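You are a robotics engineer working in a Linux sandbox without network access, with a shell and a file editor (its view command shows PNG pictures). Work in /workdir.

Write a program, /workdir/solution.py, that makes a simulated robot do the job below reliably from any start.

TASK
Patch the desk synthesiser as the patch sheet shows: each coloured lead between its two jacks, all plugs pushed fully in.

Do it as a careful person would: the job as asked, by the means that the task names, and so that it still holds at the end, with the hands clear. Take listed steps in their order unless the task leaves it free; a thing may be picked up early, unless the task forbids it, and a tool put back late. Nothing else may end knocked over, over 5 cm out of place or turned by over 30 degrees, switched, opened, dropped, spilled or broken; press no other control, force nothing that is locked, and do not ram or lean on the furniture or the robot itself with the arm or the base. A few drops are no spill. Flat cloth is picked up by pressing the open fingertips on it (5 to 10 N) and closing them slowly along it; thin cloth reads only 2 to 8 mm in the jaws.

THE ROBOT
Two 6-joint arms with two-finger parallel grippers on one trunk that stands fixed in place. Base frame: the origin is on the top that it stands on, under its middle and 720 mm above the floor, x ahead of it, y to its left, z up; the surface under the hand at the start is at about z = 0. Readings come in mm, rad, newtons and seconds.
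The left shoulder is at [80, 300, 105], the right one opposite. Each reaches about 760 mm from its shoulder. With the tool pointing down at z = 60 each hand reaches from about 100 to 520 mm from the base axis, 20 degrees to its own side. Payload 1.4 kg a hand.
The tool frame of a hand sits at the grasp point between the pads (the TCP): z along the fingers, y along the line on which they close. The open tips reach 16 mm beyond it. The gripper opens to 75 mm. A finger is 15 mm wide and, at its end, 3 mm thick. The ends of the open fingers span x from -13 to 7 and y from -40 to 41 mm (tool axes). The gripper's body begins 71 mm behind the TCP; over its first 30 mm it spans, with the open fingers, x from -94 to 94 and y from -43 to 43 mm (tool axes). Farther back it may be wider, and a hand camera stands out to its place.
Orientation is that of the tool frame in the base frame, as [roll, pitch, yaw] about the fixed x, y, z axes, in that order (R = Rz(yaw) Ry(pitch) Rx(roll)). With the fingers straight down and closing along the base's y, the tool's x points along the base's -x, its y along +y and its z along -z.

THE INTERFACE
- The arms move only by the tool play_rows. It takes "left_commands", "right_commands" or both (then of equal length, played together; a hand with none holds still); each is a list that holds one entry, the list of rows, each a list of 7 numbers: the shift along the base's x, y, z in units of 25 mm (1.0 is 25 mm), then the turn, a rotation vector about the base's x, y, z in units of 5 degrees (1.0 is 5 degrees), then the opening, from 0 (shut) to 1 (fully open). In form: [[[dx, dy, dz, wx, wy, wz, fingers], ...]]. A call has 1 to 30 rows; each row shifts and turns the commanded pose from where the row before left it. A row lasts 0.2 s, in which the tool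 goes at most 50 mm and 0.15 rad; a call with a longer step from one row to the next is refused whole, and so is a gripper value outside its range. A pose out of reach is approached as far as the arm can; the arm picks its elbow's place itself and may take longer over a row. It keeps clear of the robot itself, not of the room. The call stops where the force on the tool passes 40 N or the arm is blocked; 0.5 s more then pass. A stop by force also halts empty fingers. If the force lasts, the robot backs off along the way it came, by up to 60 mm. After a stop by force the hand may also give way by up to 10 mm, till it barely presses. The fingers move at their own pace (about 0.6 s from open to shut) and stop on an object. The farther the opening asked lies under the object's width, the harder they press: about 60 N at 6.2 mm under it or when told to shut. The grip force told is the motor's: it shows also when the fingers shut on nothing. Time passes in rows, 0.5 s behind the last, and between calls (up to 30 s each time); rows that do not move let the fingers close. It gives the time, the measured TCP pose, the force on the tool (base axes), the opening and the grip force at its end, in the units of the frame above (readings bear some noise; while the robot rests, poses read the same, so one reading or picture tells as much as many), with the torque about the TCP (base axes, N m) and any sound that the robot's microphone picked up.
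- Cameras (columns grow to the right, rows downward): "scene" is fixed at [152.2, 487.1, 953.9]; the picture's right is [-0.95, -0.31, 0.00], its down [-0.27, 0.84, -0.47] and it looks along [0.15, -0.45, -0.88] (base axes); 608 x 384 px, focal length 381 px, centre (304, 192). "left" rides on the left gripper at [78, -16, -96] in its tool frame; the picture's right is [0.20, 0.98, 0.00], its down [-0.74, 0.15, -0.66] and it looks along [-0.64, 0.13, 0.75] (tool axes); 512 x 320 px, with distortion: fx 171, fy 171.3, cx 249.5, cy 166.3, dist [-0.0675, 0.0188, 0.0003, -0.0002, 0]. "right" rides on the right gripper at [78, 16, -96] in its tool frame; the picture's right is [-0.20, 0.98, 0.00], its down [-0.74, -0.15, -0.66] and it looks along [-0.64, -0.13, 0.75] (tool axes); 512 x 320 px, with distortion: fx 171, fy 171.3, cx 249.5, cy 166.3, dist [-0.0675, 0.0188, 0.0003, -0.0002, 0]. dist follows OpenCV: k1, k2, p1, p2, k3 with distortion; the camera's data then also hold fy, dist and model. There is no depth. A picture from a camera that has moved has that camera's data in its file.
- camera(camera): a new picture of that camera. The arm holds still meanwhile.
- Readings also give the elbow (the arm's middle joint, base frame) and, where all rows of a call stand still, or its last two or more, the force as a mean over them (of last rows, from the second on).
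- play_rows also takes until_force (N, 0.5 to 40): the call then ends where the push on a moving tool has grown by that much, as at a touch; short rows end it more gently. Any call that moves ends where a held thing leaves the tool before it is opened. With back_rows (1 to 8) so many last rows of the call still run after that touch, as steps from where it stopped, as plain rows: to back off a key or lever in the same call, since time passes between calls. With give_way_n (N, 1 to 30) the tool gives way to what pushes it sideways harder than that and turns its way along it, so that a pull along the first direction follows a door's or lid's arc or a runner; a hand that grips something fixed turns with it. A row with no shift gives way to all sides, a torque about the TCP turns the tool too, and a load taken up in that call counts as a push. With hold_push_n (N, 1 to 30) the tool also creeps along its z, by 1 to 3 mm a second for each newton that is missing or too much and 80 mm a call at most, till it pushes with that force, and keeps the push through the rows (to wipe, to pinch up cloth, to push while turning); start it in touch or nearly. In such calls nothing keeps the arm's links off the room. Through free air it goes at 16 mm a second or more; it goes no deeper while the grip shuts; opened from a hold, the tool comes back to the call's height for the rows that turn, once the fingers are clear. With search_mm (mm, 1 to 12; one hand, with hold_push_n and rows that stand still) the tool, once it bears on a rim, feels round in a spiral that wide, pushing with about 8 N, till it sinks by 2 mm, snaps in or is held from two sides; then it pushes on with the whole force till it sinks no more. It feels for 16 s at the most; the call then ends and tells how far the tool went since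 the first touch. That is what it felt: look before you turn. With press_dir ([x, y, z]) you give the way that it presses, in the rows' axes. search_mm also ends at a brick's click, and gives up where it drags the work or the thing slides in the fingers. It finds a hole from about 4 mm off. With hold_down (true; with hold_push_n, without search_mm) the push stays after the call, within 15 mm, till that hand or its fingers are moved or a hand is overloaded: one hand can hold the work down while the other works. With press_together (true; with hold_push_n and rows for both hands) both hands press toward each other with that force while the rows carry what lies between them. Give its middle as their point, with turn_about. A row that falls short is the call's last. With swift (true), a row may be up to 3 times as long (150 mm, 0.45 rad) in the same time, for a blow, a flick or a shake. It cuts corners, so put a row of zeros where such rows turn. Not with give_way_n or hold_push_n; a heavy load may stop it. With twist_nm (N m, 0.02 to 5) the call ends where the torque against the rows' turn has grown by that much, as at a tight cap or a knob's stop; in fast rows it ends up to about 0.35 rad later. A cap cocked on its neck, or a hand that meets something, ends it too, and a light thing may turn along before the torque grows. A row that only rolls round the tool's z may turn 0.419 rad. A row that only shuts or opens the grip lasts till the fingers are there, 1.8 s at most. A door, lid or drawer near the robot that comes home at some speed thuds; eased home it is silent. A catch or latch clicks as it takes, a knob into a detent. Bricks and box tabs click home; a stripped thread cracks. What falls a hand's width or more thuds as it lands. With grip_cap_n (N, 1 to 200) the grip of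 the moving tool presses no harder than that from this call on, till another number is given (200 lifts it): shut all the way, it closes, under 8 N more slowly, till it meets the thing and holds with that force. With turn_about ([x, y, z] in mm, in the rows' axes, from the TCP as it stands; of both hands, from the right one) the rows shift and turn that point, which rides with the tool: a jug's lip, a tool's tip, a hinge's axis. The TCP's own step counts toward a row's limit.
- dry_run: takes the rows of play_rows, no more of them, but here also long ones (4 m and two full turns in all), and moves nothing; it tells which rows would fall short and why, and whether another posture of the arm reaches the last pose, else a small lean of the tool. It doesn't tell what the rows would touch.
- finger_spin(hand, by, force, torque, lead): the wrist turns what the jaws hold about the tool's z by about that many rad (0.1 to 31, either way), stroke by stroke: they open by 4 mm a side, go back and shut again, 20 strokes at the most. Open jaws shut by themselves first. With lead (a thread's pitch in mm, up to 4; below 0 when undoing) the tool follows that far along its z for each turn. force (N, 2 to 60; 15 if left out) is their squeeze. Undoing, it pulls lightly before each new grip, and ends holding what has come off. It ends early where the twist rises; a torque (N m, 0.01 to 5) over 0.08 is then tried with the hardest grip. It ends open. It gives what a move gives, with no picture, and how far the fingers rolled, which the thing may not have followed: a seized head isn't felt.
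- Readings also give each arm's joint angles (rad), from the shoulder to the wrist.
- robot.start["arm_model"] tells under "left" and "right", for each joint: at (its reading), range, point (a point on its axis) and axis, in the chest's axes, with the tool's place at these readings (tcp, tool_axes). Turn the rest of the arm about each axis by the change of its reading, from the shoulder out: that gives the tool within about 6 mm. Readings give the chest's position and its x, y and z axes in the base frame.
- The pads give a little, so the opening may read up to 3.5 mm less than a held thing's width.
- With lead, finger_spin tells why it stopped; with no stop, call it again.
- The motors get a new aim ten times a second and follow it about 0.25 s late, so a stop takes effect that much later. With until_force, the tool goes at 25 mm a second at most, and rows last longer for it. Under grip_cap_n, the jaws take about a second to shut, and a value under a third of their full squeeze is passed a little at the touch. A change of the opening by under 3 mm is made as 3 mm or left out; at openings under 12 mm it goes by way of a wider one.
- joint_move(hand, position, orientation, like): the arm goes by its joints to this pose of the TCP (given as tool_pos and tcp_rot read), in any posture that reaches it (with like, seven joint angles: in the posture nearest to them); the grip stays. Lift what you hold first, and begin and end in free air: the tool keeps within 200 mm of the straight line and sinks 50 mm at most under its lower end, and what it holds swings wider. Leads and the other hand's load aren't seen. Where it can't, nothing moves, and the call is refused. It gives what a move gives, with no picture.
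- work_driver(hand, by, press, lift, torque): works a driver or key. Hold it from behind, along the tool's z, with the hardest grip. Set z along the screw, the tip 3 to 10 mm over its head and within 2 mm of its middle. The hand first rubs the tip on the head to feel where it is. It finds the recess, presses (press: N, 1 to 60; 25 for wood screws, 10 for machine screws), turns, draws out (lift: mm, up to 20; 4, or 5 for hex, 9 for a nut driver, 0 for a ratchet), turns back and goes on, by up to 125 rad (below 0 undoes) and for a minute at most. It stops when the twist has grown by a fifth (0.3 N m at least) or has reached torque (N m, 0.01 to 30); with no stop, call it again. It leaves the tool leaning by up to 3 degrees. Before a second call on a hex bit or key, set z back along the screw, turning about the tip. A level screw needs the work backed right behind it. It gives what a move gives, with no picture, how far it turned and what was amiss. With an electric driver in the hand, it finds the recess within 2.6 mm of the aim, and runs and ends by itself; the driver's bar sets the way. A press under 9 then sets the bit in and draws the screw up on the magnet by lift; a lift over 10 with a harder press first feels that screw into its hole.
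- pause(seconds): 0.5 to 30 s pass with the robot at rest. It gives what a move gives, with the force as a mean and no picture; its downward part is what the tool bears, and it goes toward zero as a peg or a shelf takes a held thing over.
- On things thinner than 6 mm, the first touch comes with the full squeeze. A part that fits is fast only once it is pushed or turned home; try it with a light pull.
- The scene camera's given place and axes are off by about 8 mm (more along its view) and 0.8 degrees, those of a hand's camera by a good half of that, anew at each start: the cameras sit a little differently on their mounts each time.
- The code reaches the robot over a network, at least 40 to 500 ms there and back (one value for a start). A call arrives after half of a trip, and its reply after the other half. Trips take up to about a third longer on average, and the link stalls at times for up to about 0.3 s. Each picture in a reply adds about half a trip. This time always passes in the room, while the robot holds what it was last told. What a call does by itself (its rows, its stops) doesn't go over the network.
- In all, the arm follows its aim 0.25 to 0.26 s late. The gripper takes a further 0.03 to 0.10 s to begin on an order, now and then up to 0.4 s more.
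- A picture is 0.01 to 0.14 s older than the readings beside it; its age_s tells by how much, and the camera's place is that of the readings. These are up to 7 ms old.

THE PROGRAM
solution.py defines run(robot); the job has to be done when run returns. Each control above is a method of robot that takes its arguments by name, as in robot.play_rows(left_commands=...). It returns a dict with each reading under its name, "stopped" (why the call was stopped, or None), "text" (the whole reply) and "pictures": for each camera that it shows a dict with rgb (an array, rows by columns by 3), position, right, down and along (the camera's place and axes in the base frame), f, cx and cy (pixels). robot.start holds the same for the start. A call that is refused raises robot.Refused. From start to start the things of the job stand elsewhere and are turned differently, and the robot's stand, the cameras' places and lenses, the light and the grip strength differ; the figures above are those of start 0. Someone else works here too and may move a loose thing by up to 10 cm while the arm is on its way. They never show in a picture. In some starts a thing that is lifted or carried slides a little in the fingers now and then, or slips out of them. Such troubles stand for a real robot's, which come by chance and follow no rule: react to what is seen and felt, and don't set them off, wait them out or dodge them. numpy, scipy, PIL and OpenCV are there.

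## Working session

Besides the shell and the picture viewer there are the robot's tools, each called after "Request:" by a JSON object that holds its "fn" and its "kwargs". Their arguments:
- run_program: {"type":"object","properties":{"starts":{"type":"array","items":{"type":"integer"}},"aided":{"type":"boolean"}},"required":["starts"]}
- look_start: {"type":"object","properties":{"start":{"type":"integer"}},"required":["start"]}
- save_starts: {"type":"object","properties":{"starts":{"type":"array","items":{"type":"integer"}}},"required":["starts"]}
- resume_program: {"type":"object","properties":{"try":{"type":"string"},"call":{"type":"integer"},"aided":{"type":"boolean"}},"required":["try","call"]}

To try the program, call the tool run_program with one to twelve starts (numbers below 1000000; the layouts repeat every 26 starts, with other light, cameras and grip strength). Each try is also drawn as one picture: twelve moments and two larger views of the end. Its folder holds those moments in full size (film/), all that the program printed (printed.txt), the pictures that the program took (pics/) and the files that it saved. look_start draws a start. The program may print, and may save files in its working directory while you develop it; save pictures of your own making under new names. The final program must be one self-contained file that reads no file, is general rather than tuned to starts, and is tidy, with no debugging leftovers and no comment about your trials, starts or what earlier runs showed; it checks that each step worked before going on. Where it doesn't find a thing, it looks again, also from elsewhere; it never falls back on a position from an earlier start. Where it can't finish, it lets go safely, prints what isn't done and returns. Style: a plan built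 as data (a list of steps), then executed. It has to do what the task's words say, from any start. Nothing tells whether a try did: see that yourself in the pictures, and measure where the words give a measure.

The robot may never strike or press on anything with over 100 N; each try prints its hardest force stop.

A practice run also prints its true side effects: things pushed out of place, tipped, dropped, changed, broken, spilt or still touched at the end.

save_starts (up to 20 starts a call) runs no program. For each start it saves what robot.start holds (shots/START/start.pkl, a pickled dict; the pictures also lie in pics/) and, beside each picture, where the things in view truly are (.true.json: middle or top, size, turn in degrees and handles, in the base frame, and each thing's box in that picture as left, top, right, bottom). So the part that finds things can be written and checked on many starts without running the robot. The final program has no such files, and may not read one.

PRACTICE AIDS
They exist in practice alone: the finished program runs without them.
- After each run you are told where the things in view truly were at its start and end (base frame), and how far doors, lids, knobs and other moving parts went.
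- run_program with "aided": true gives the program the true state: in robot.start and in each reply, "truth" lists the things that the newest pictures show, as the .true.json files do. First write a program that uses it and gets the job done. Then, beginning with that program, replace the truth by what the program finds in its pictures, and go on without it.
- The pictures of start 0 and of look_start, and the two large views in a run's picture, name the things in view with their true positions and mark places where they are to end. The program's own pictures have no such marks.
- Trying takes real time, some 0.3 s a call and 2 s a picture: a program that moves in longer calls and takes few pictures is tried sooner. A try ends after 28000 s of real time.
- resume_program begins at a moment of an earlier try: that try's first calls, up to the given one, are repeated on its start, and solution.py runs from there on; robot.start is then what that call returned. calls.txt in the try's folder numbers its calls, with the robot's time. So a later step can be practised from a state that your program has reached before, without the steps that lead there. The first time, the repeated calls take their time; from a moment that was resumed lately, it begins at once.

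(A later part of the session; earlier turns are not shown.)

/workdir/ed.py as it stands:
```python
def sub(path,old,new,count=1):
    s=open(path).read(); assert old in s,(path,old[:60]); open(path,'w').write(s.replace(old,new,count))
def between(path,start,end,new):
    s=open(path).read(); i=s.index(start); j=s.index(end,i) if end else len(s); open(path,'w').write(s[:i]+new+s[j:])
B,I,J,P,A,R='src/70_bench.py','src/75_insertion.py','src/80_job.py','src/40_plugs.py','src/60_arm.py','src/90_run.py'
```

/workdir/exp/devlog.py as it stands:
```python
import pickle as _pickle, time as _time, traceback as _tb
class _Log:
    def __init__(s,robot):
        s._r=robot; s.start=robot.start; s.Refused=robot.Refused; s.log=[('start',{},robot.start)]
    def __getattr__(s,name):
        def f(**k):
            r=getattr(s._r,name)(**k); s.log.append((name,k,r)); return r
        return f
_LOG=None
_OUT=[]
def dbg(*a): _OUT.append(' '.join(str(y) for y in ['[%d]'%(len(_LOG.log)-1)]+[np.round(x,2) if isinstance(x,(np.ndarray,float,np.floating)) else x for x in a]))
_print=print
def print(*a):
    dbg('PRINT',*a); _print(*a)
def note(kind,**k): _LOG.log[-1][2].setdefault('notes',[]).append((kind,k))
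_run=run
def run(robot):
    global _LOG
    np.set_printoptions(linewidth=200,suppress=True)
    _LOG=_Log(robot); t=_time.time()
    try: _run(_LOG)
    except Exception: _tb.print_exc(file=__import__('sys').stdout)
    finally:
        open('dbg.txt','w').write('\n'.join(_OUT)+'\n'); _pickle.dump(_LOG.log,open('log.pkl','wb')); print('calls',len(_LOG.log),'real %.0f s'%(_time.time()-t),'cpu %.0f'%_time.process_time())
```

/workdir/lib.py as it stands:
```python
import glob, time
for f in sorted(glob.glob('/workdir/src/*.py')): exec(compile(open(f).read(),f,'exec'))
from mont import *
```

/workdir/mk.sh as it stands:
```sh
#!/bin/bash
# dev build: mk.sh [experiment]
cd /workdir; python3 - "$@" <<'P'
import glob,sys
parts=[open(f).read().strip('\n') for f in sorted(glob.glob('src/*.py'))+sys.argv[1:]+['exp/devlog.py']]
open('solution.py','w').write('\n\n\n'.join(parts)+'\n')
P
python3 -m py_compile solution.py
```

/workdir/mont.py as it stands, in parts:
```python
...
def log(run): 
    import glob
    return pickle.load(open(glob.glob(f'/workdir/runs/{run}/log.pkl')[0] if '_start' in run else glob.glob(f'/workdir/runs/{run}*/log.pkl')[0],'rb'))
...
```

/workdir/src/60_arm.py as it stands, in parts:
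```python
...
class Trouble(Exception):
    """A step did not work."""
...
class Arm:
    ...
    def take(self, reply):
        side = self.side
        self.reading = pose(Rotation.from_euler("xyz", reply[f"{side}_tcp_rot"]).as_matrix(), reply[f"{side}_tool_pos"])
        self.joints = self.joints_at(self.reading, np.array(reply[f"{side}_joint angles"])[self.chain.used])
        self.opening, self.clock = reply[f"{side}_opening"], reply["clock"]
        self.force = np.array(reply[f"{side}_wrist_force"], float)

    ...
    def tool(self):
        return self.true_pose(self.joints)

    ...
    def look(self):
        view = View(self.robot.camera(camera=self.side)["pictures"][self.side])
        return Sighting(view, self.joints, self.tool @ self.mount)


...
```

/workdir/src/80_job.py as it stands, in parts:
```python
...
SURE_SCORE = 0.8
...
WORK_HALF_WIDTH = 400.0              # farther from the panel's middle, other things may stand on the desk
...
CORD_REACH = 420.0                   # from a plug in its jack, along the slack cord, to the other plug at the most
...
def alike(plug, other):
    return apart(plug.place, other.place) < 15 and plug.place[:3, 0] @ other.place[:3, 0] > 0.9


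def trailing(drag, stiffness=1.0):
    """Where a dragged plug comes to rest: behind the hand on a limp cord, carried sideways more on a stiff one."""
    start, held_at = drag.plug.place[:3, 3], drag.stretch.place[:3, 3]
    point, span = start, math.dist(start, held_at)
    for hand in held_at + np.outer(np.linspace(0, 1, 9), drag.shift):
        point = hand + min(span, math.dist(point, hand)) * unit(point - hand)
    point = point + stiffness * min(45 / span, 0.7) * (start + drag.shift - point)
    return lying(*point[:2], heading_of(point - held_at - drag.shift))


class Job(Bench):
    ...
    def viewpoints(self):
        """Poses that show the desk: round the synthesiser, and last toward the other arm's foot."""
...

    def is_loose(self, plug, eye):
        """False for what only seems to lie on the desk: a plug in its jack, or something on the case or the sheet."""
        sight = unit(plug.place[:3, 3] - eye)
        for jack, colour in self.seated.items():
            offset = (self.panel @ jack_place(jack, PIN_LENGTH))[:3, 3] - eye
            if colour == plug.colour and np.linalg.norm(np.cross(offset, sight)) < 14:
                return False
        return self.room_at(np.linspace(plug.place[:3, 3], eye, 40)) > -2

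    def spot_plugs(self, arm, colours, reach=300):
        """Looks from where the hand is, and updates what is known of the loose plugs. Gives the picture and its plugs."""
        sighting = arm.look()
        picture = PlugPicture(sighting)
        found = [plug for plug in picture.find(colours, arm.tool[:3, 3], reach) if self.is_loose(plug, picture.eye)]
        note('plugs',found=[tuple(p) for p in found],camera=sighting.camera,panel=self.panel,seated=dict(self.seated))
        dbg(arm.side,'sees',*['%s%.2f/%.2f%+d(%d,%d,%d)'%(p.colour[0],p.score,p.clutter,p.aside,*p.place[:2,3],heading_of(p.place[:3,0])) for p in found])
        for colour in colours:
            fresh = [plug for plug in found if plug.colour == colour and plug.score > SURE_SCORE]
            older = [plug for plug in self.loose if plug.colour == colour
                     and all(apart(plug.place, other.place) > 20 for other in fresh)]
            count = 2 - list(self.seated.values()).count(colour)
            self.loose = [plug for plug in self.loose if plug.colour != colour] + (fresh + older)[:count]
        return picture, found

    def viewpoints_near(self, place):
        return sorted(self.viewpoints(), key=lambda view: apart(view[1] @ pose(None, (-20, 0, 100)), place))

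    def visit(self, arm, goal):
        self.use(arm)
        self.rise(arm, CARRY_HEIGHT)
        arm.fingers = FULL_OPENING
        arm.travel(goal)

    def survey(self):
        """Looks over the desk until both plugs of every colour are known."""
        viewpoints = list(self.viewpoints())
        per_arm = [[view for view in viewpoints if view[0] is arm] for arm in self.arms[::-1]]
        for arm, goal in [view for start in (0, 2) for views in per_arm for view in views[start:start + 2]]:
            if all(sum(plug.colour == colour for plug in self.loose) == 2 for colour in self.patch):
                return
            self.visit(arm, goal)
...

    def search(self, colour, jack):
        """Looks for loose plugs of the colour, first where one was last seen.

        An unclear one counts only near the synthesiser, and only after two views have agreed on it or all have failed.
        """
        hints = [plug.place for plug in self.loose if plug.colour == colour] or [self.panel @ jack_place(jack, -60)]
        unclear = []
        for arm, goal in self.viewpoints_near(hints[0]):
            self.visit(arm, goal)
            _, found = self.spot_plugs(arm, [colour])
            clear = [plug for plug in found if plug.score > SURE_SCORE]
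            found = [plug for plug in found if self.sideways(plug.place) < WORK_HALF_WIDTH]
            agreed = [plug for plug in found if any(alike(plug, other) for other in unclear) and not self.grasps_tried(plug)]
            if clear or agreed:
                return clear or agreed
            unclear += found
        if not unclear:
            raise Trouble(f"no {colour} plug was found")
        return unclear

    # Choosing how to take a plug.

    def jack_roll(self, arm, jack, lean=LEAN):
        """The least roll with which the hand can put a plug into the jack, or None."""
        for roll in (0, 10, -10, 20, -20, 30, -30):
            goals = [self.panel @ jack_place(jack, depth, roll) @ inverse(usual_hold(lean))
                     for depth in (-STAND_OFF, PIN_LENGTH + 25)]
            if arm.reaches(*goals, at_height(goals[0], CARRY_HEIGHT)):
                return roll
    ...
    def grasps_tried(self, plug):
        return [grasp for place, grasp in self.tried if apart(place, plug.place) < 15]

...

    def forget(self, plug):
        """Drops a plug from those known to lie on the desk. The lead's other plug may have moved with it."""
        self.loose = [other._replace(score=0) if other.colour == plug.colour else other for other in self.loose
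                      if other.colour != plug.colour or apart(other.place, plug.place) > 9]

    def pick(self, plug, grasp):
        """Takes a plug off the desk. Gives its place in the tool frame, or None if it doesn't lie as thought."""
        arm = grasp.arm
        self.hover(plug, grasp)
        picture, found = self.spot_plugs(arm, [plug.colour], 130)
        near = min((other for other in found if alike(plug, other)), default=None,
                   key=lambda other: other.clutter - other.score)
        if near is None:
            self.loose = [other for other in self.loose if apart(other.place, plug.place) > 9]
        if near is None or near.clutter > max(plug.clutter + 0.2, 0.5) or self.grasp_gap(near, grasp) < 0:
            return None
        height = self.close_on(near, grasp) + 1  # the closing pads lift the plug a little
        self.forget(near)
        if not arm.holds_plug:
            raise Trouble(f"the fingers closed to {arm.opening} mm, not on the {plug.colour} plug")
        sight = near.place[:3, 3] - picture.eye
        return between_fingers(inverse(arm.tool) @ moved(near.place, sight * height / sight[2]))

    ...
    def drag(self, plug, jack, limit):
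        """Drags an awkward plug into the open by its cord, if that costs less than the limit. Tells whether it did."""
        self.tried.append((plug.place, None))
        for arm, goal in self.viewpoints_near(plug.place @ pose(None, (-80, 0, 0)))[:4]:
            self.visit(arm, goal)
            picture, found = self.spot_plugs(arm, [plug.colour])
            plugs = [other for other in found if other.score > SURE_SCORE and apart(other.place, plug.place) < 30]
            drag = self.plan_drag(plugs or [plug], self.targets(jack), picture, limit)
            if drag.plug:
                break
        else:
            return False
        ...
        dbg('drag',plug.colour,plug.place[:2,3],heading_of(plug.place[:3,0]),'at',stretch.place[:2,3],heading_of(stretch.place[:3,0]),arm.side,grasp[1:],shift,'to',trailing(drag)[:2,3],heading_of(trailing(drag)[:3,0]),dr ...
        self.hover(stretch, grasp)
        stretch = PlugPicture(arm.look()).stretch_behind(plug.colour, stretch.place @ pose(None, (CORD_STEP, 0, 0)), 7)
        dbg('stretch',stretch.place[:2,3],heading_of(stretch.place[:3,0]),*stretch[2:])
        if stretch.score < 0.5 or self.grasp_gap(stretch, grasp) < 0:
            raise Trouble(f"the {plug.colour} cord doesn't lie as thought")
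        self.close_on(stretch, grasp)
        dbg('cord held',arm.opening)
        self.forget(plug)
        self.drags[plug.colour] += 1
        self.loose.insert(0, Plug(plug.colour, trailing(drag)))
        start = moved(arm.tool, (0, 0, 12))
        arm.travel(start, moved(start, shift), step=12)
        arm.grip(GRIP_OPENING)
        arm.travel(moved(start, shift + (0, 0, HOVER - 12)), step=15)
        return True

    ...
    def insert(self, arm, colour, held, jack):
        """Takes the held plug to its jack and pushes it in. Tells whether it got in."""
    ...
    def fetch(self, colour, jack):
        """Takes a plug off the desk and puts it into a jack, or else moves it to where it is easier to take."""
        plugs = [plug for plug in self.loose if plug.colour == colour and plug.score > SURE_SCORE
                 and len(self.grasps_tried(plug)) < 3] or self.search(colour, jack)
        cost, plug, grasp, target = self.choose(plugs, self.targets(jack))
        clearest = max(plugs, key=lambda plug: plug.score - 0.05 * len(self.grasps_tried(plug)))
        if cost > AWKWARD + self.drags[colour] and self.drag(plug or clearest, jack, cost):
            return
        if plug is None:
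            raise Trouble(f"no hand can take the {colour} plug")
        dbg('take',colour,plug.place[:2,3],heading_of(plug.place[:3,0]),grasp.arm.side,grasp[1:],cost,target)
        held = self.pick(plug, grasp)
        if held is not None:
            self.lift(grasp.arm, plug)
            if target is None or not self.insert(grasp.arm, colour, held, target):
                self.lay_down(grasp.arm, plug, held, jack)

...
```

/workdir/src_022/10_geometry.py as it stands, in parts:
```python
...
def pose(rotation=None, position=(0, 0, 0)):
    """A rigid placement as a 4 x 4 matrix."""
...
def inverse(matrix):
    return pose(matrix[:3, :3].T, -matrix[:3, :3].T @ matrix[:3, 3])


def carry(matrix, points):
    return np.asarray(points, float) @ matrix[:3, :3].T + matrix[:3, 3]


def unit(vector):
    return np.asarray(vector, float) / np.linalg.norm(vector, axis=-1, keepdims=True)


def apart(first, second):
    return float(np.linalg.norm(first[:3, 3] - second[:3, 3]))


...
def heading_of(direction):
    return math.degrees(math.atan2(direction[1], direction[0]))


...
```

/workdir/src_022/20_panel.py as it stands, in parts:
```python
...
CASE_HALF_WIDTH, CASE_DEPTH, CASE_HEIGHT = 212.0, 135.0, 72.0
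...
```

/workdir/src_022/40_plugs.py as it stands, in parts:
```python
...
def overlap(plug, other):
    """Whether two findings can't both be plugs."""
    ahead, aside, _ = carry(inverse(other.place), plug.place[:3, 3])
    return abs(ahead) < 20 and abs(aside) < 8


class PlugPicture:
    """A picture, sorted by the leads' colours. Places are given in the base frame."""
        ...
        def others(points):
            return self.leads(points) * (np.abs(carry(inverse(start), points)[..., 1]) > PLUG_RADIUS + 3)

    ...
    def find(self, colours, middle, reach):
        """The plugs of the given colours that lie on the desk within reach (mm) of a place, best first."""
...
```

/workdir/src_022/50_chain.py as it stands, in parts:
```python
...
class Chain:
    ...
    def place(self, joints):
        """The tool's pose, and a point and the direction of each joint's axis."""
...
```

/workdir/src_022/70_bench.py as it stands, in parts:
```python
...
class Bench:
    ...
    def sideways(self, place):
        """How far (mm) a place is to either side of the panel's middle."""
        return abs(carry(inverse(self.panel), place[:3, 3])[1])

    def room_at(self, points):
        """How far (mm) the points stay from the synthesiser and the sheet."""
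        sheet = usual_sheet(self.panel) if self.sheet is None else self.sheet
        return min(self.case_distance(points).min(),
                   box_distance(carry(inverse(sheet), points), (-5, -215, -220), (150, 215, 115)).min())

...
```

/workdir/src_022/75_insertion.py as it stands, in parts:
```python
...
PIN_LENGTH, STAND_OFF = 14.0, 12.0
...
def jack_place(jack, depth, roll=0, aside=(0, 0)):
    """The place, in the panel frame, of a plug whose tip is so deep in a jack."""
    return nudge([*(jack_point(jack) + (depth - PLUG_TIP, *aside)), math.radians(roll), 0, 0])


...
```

View /workdir/tmp/a.png

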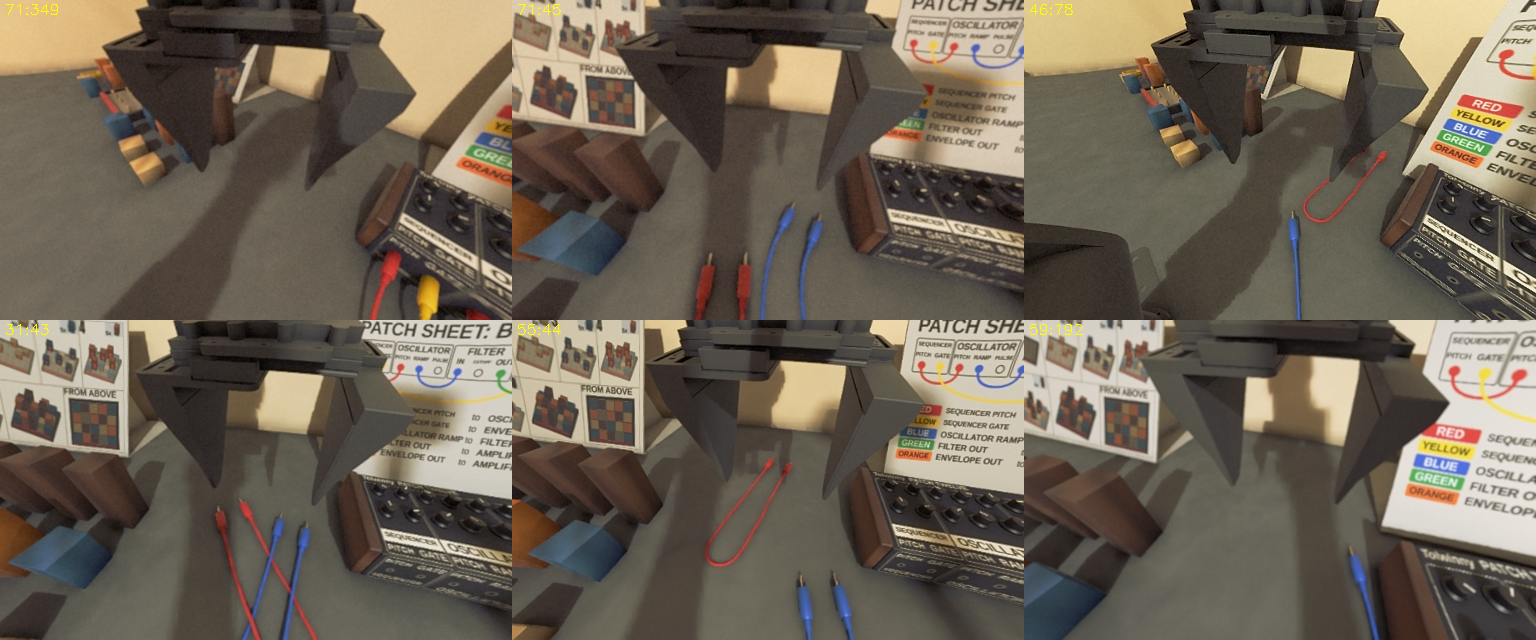

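```bash
cd /workdir && python3 - <<'E'
from ed import *
between(J,'    def is_loose(self, plug, eye):','    def visit(','''    def is_loose(self, plug, eye):
        """False for what only seems a loose plug: one in its jack, or something on the case or out of its cord's reach."""
        sight, tether = unit(plug.place[:3, 3] - eye), self.tether(plug.colour)
        for jack, colour in self.seated.items():
            offset = (self.panel @ jack_place(jack, PIN_LENGTH))[:3, 3] - eye
            if colour == plug.colour and np.linalg.norm(np.cross(offset, sight)) < 14:
                return False
        return (self.room_at(np.linspace(plug.place[:3, 3], eye, 40)) > -2
                and (tether is None or math.dist(tether, plug.place[:3, 3]) < CORD_REACH + 60))

    def loose_count(self, colour):
        return 2 - list(self.seated.values()).count(colour)

    def sure_plugs(self, colour):
        return [plug for plug in self.loose if plug.colour == colour and plug.score > SURE_SCORE]

    def doubt_plugs(self):
        """Keeps the places of the loose plugs only as hints of where to look."""
        self.loose = [plug._replace(score=0) for plug in self.loose]

    def spot_plugs(self, arm, colours, reach=300):
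        """Looks from where the hand is, and updates what is known of the loose plugs. Gives the picture and its plugs.

        Far out, among other things, a plug has to show more clearly.
        """
        sighting = arm.look()
        picture = PlugPicture(sighting)
        found = [plug._replace(score=plug.score - 0.08 * (self.sideways(plug.place) > WORK_HALF_WIDTH))
                 for plug in picture.find(colours, arm.tool[:3, 3], reach) if self.is_loose(plug, picture.eye)]
        note('plugs',found=[tuple(p) for p in found],camera=sighting.camera,panel=self.panel,seated=dict(self.seated))
        dbg(arm.side,'sees',*['%s%.2f/%.2f%+d(%d,%d,%d)'%(p.colour[0],p.score,p.clutter,p.aside,*p.place[:2,3],heading_of(p.place[:3,0])) for p in found])
        for colour in colours:
            fresh = [plug for plug in found if plug.colour == colour and plug.score > SURE_SCORE]
            older = [plug for plug in self.loose if plug.colour == colour
                     and all(apart(plug.place, other.place) > 20 for other in fresh)]
            self.loose = [plug for plug in self.loose if plug.colour != colour] + (fresh + older)[:self.loose_count(colour)]
        return picture, found

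    def viewpoints_near(self, point):
        return sorted(self.viewpoints(), key=lambda view: off_centre(view, point))

''')
between(J,'    def search(self, colour, jack):','    # Choosing how','''    def search(self, colour, jack):
        """Looks for the loose plugs of a colour: where one was last seen, then toward the panel, where cords pull them.

        An unclear one counts only near the synthesiser, and only after two views have agreed on it or all have failed.
        """
        self.doubt_plugs()
        last = next((plug.place for plug in self.loose if plug.colour == colour), self.panel @ jack_place(jack, -60))[:3, 3]
        front = carry(self.panel, (-90, np.clip(carry(inverse(self.panel), last)[1], -140, 140), 0))
        views, unclear = list(self.viewpoints()), []
        for count in range(len(views)):
            views.sort(key=lambda view: off_centre(view, last + min(count / 3, 1) * (front - last)))
            arm, goal = views.pop(0)
            self.visit(arm, goal)
            _, found = self.spot_plugs(arm, [colour])
            clear = self.sure_plugs(colour)
            found = [plug for plug in found if plug.score <= SURE_SCORE and self.sideways(plug.place) < WORK_HALF_WIDTH
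                     and not any(overlap(plug, other) for other in clear)]
            agreed = [plug for plug in found if any(alike(plug, other) for other in unclear) and not self.grasps_tried(plug)]
            if len(clear + agreed) >= (self.loose_count(colour) if count < 4 else 1):
                return clear + agreed
            unclear += found
        if not unclear:
            raise Trouble(f"no {colour} plug was found")
        return unclear

''')
sub(J,'''def trailing(drag''','''def off_centre(view, point):
    """How far (mm) a point on the desk is from the middle of what an arm sees from a pose."""
    return math.dist(carry(view[1], (-20, 0, 100)), point)


def trailing(drag''')
sub(J,'self.viewpoints_near(plug.place @ pose(None, (-80, 0, 0)))[:4]','self.viewpoints_near(carry(plug.place, (-80, 0, 0)))[:4]')
between(J,'    def forget(self, plug):','    def pick(','''    def forget(self, plug):
        """Drops a plug from those known to lie on the desk."""
        self.loose = [other for other in self.loose if other.colour != plug.colour or apart(other.place, plug.place) > 9]

''')
sub(J,'''            self.loose = [other for other in self.loose if apart(other.place, plug.place) > 9]
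        if near is None or''','''            self.forget(plug)
        if near is None or''')
sub(J,'''        self.forget(near)
''','''        self.forget(near)
        self.doubt_plugs()
''')
sub(J,'''        self.forget(plug)
        self.drags[plug.colour] += 1''','''        self.forget(plug)
        self.doubt_plugs()
        self.drags[plug.colour] += 1''')
between(J,'        plugs = [plug for plug in self.loose if plug.colour == colour and plug.score > SURE_SCORE\n                 and len','        cost, plug, grasp, target = self.choose','''        plugs = [plug for plug in self.sure_plugs(colour) if len(self.grasps_tried(plug)) < 3] or self.search(colour, jack)
        plugs = [plug for plug in plugs if self.before_panel(plug.place) and len(self.grasps_tried(plug)) < 3] or plugs
''')
sub(J,'''        """Takes a plug off the desk and puts it into a jack, or else moves it to where it is easier to take."""
''','''        """Takes a plug off the desk and puts it into a jack, or else moves it to where it is easier to take.

        A plug that lies before the panel goes first, since its cord would push it under the others.
        """
''')
sub(B,'''    def room_at(self''','''    def before_panel(self, place):
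        x, y, _ = carry(inverse(self.panel), place[:3, 3])
        return -140 < x < 0 and abs(y) < CASE_HALF_WIDTH + 30

    def room_at(self''')
E
grep -n "viewpoints_near\|self.loose" src/80_job.py
```

```text
83:        self.loose = []     # the plugs seen on the desk
122:        return [plug for plug in self.loose if plug.colour == colour and plug.score > SURE_SCORE]
126:        self.loose = [plug._replace(score=0) for plug in self.loose]
141:            older = [plug for plug in self.loose if plug.colour == colour
143:            self.loose = [plug for plug in self.loose if plug.colour != colour] + (fresh + older)[:self.loose_count(colour)]
146:    def viewpoints_near(self, point):
160:            if all(sum(plug.colour == colour for plug in self.loose) == 2 for colour in self.patch):
171:        last = next((plug.place for plug in self.loose if plug.colour == colour), self.panel @ jack_place(jack, -60))[:3, 3]
183:            if len(clear + agreed) >= (self.loose_count(colour) if count < 4 else 1):
290:        self.loose = [other for other in self.loose if other.colour != plug.colour or apart(other.place, plug.place) > 9]
351:        for arm, goal in self.viewpoints_near(carry(plug.place, (-80, 0, 0)))[:4]:
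373:        self.loose.insert(0, Plug(plug.colour, trailing(drag)))
399:        ends = [plug] + [other for other in self.loose if other.colour == colour]
471:        self.loose.insert(0, Plug(plug.colour, place))
696:            plugs = [plug for plug in self.loose if plug.colour == colour]
702:            side = sum(carry(inverse(self.panel), plug.place[:3, 3])[1] for plug in self.loose if plug.colour == colour)
```

```bash
cd /workdir && python3 - <<'E'
from ed import *
sub(J,'''        plugs = [plug for plug in plugs if self.before_panel(plug.place) and len(self.grasps_tried(plug)) < 3] or plugs
''','''        plugs = [plug for plug in plugs if plug.score > SURE_SCORE and self.before_panel(plug.place)
                 and len(self.grasps_tried(plug)) < 3] or plugs
''')
E
for a in "022_start58 178 186" "023_start69 69 77"; do set -- $a; python3 - $1 $2 $3 <<'E'
import sys; sys.path.insert(0,'/workdir')
from lib import *
L=log(sys.argv[1])
for i in range(int(sys.argv[2]),int(sys.argv[3])):
    n,k,r=L[i]
    if n=='camera': print(i,'cam'); continue
    print(i,n,[ (np.round(np.array(v)[0].sum(0)[:3]*25,1),len(v[0]),round(v[0][-1][-1]*75,1)) for kk,v in k.items() if 'comm' in kk],r['left_tool_pos'],np.round(np.degrees(r['left_tcp_rot'])),r['left_wrist_force'],r['left_moment'],r['left_opening'],r['left_grip_force'],r['stopped'],[(t['name'],t['centre'],t['yaw'],t['tilt']) for t in r.get('truth') or [] if 'blue plug' in t['name']])
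E
grep -n "^\[1[78][0-9]\]" runs/022_start58/dbg.txt | cut -c1-200 | head -0; done; grep "^\[1[78][0-9]\]" runs/022_start58/dbg.txt | cut -c1-200; grep "^\[\(6[6-9]\|7[0-9]\)\]" runs/023_start69/dbg.txt | cut -c1-200
```

```text
178 play_rows [(array([ 30. , -57.9, -62.1]), 12, 28.0)] [330.8, 348.0, 80.8] [-153.   26. -118.] [0.5, 0.5, 0.4] [0.03, -0.02, -0.03] 28.1 0.0 None [('blue plug', [323.0, 166.0, 30.0], -84.0, 91), ('blue plug', [339.0, 351.0, 6.0], -41.0, 90)]
179 cam
180 play_rows [(array([ -2.1,  -2. , -43. ]), 8, 28.0)] [329.0, 346.7, 38.7] [-154.   26. -118.] [-0.4, 0.1, 0.6] [0.04, 0.01, -0.02] 28.1 0.1 None [('blue plug', [323.0, 166.0, 30.0], -84.0, 91), ('blue plug', [339.0, 351.0, 6.0], -41.0, 90)]
181 play_rows [(array([ -0.4,  -0.7, -14.1]), 5, 28.0)] [328.8, 346.0, 25.4] [-154.   26. -119.] [-0.3, 1.0, 1.0] [0.0, 0.04, 0.0] 28.1 0.4 None [('blue plug', [323.0, 166.0, 30.0], -84.0, 91), ('blue plug', [339.0, 351.0, 6.0], -41.0, 90)]
182 play_rows [(array([-0.1, -0. , -7.1]), 4, 28.0)] [328.7, 346.0, 24.9] [-154.   26. -119.] [-6.0, 1.1, 12.3] [0.04, 0.3, 0.06] 28.1 0.1 None [('blue plug', [323.0, 166.0, 30.0], -84.0, 91), ('blue plug', [339.0, 351.0, 6.0], -41.0, 90)]
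183 play_rows [(array([0., 0., 0.]), 2, 17.0)] [328.9, 346.5, 23.5] [-153.   27. -118.] [0.1, -0.1, 0.3] [-0.01, -0.05, -0.01] 17.1 0.1 stopped in row 1 (left hand): the force on the tool passed its limit at 40 N (the readings are from after the stop); the commanded pose is now the measured one [('blue plug', [323.0, 166.0, 30.0], -84.0, 91), ('blue plug', [339.0, 351.0, 6.0], -40.0, 90)]
184 pause [] [328.9, 346.4, 23.5] [-153.   27. -118.] [-1.1, 0.2, -0.2] [-0.02, 0.02, -0.02] 17.1 0.0 None [('blue plug', [323.0, 166.0, 30.0], -84.0, 91), ('blue plug', [339.0, 351.0, 6.0], -40.0, 90)]
185 play_rows [(array([0., 0., 0.]), 2, 24.0)] [331.0, 345.1, 24.9] [-152.   27. -118.] [-0.2, 0.9, 1.3] [-0.01, -0.02, -0.03] 24.1 0.1 None [('blue plug', [323.0, 166.0, 30.0], -84.0, 91), ('blue plug', [339.0, 351.0, 6.0], -40.0, 90)]
69 play_rows [(array([ 42.4, -30.5, -62.3]), 9, 28.0)] [347.0, 267.0, 84.4] [-163.   27. -135.] [0.2, -0.6, 0.3] [-0.03, 0.03, 0.0] 27.6 0.0 None [('blue plug', [353.0, 275.0, 6.0], -53.0, 90), ('blue plug', [331.0, 61.0, 30.0], -84.0, 90)]
70 cam
71 play_rows [(array([ -2.4,   1. , -45.8]), 8, 28.0)] [343.4, 268.0, 38.1] [-163.   27. -134.] [0.7, -0.4, 0.9] [0.0, 0.01, 0.03] 27.6 0.0 None [('blue plug', [353.0, 275.0, 6.0], -53.0, 90)]
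72 play_rows [(array([  1.1,  -0.1, -12.8]), 5, 28.0)] [344.9, 269.1, 26.5] [-163.   27. -134.] [-0.8, 0.3, 1.7] [0.07, 0.06, 0.02] 27.6 0.0 None [('blue plug', [353.0, 275.0, 6.0], -53.0, 90)]
73 play_rows [(array([-0.1, -0.1, -7.2]), 4, 28.0)] [344.8, 269.2, 26.0] [-163.   27. -134.] [-3.3, -0.2, 10.2] [0.09, 0.25, 0.02] 27.8 0.2 None [('blue plug', [353.0, 275.0, 6.0], -53.0, 90)]
74 play_rows [(array([0., 0., 0.]), 2, 0.0)] [343.3, 272.1, 24.7] [-164.   27. -134.] [-1.8, -0.2, -1.0] [0.03, -0.01, 0.08] 10.3 51.2 stopped in row 1 (left hand): the force on the tool passed its limit at 40 N (the readings are from after the stop); the commanded pose is now the measured one [('blue plug', [352.0, 278.0, 6.0], -52.0, 90)]
75 pause [] [345.3, 270.6, 25.8] [-163.   27. -134.] [0.1, -0.4, -0.6] [-0.03, -0.04, 0.01] 19.6 0.0 None [('blue plug', [353.0, 277.0, 6.0], -51.0, 90)]
76 play_rows [(array([0., 0., 0.]), 2, 24.0)] [346.3, 269.5, 26.2] [-163.   27. -134.] [-0.1, -0.8, 0.1] [0.04, -0.02, 0.02] 23.6 0.1 None [('blue plug', [353.0, 277.0, 6.0], -51.0, 90)]
[170] press [13.  0.] [13.21  0.32  0.31] [-1.6  0.1  0.5] 
[173] seating 3 [0.62 0.22] 0.92
[173] STEP blue lead into FILTER IN
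[175] left sees
[177] left sees b0.96/0.00+0(329,348,49)
[177] take blue [329.4  348.03] 49.65 left (False, 28, -24, 0, 28.0) 1.53 5
[179] left sees b0.94/0.00+0(328,345,49)
[182] touch 0.25 [-6.   1.1 12.3]
[182] down [ 0.09 -0.08  0.27] 0.25
[184] PRINT blue lead into FILTER IN: the left arm was stopped: stopped in row 1 (left hand): the force on the tool passed its limit at 40 N (the readings are from after the stop); the commanded pose 
[184] STEP blue lead into FILTER IN
[186] take blue [328.76 345.56] 49.11 left (False, 21, -24, 0, 28.0) 4.28 5
[188] left sees b0.93/0.00+0(328,346,48)
[66] seating 3 [0.23 0.41] 0.94
[66] STEP blue lead into FILTER IN
[68] left sees b0.95/0.00+0(339,277,38)
[68] take blue [339.12 277.88] 38.0 left (False, 28, -12, 0, 28.0) 0.17 5
[70] left sees b0.95/0.00+0(337,278,38)
[73] touch 0.8 [-3.3 -0.2 10.2]
[73] down [1.   0.85 0.71] 0.8
[75] PRINT blue lead into FILTER IN: the left arm was stopped: stopped in row 1 (left hand): the force on the tool passed its limit at 40 N (the readings are from after the stop); the commanded pose i
[75] STEP blue lead into FILTER IN
[77] take blue [337.53 278.08] 38.56 left (False, 28, 0, 0, 28.0) 2.41 5
[79] left sees b0.94/0.00+0(337,281,39)
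```

```bash
cd /workdir && ls runs/022_start58 runs/023_start69 | head -30; grep -il "hardest" -r runs/023_start69 --include=*.txt --include=*.json | head; tail -5 runs/023_start69/printed.txt; tail -3 runs/023_start69/calls.txt; ./mk.sh && echo built
```

```text
runs/022_start58:
calls.txt
dbg.txt
film
film.png
log.pkl
pics
printed.txt
solution.py

runs/023_start69:
calls.txt
dbg.txt
film
film.png
log.pkl
pics
printed.txt
solution.py
blue lead into FILTER IN: the left arm was stopped: stopped in row 1 (left hand): the force on the tool passed its limit at 40 N (the readings are from after the stop); the commanded pose is now the measured one
The synthesiser is patched.
calls 335 real 1134 s cpu 64
332 601.0 s camera
333 602.7 s play_rows
334 607.1 s play_rows
built
```

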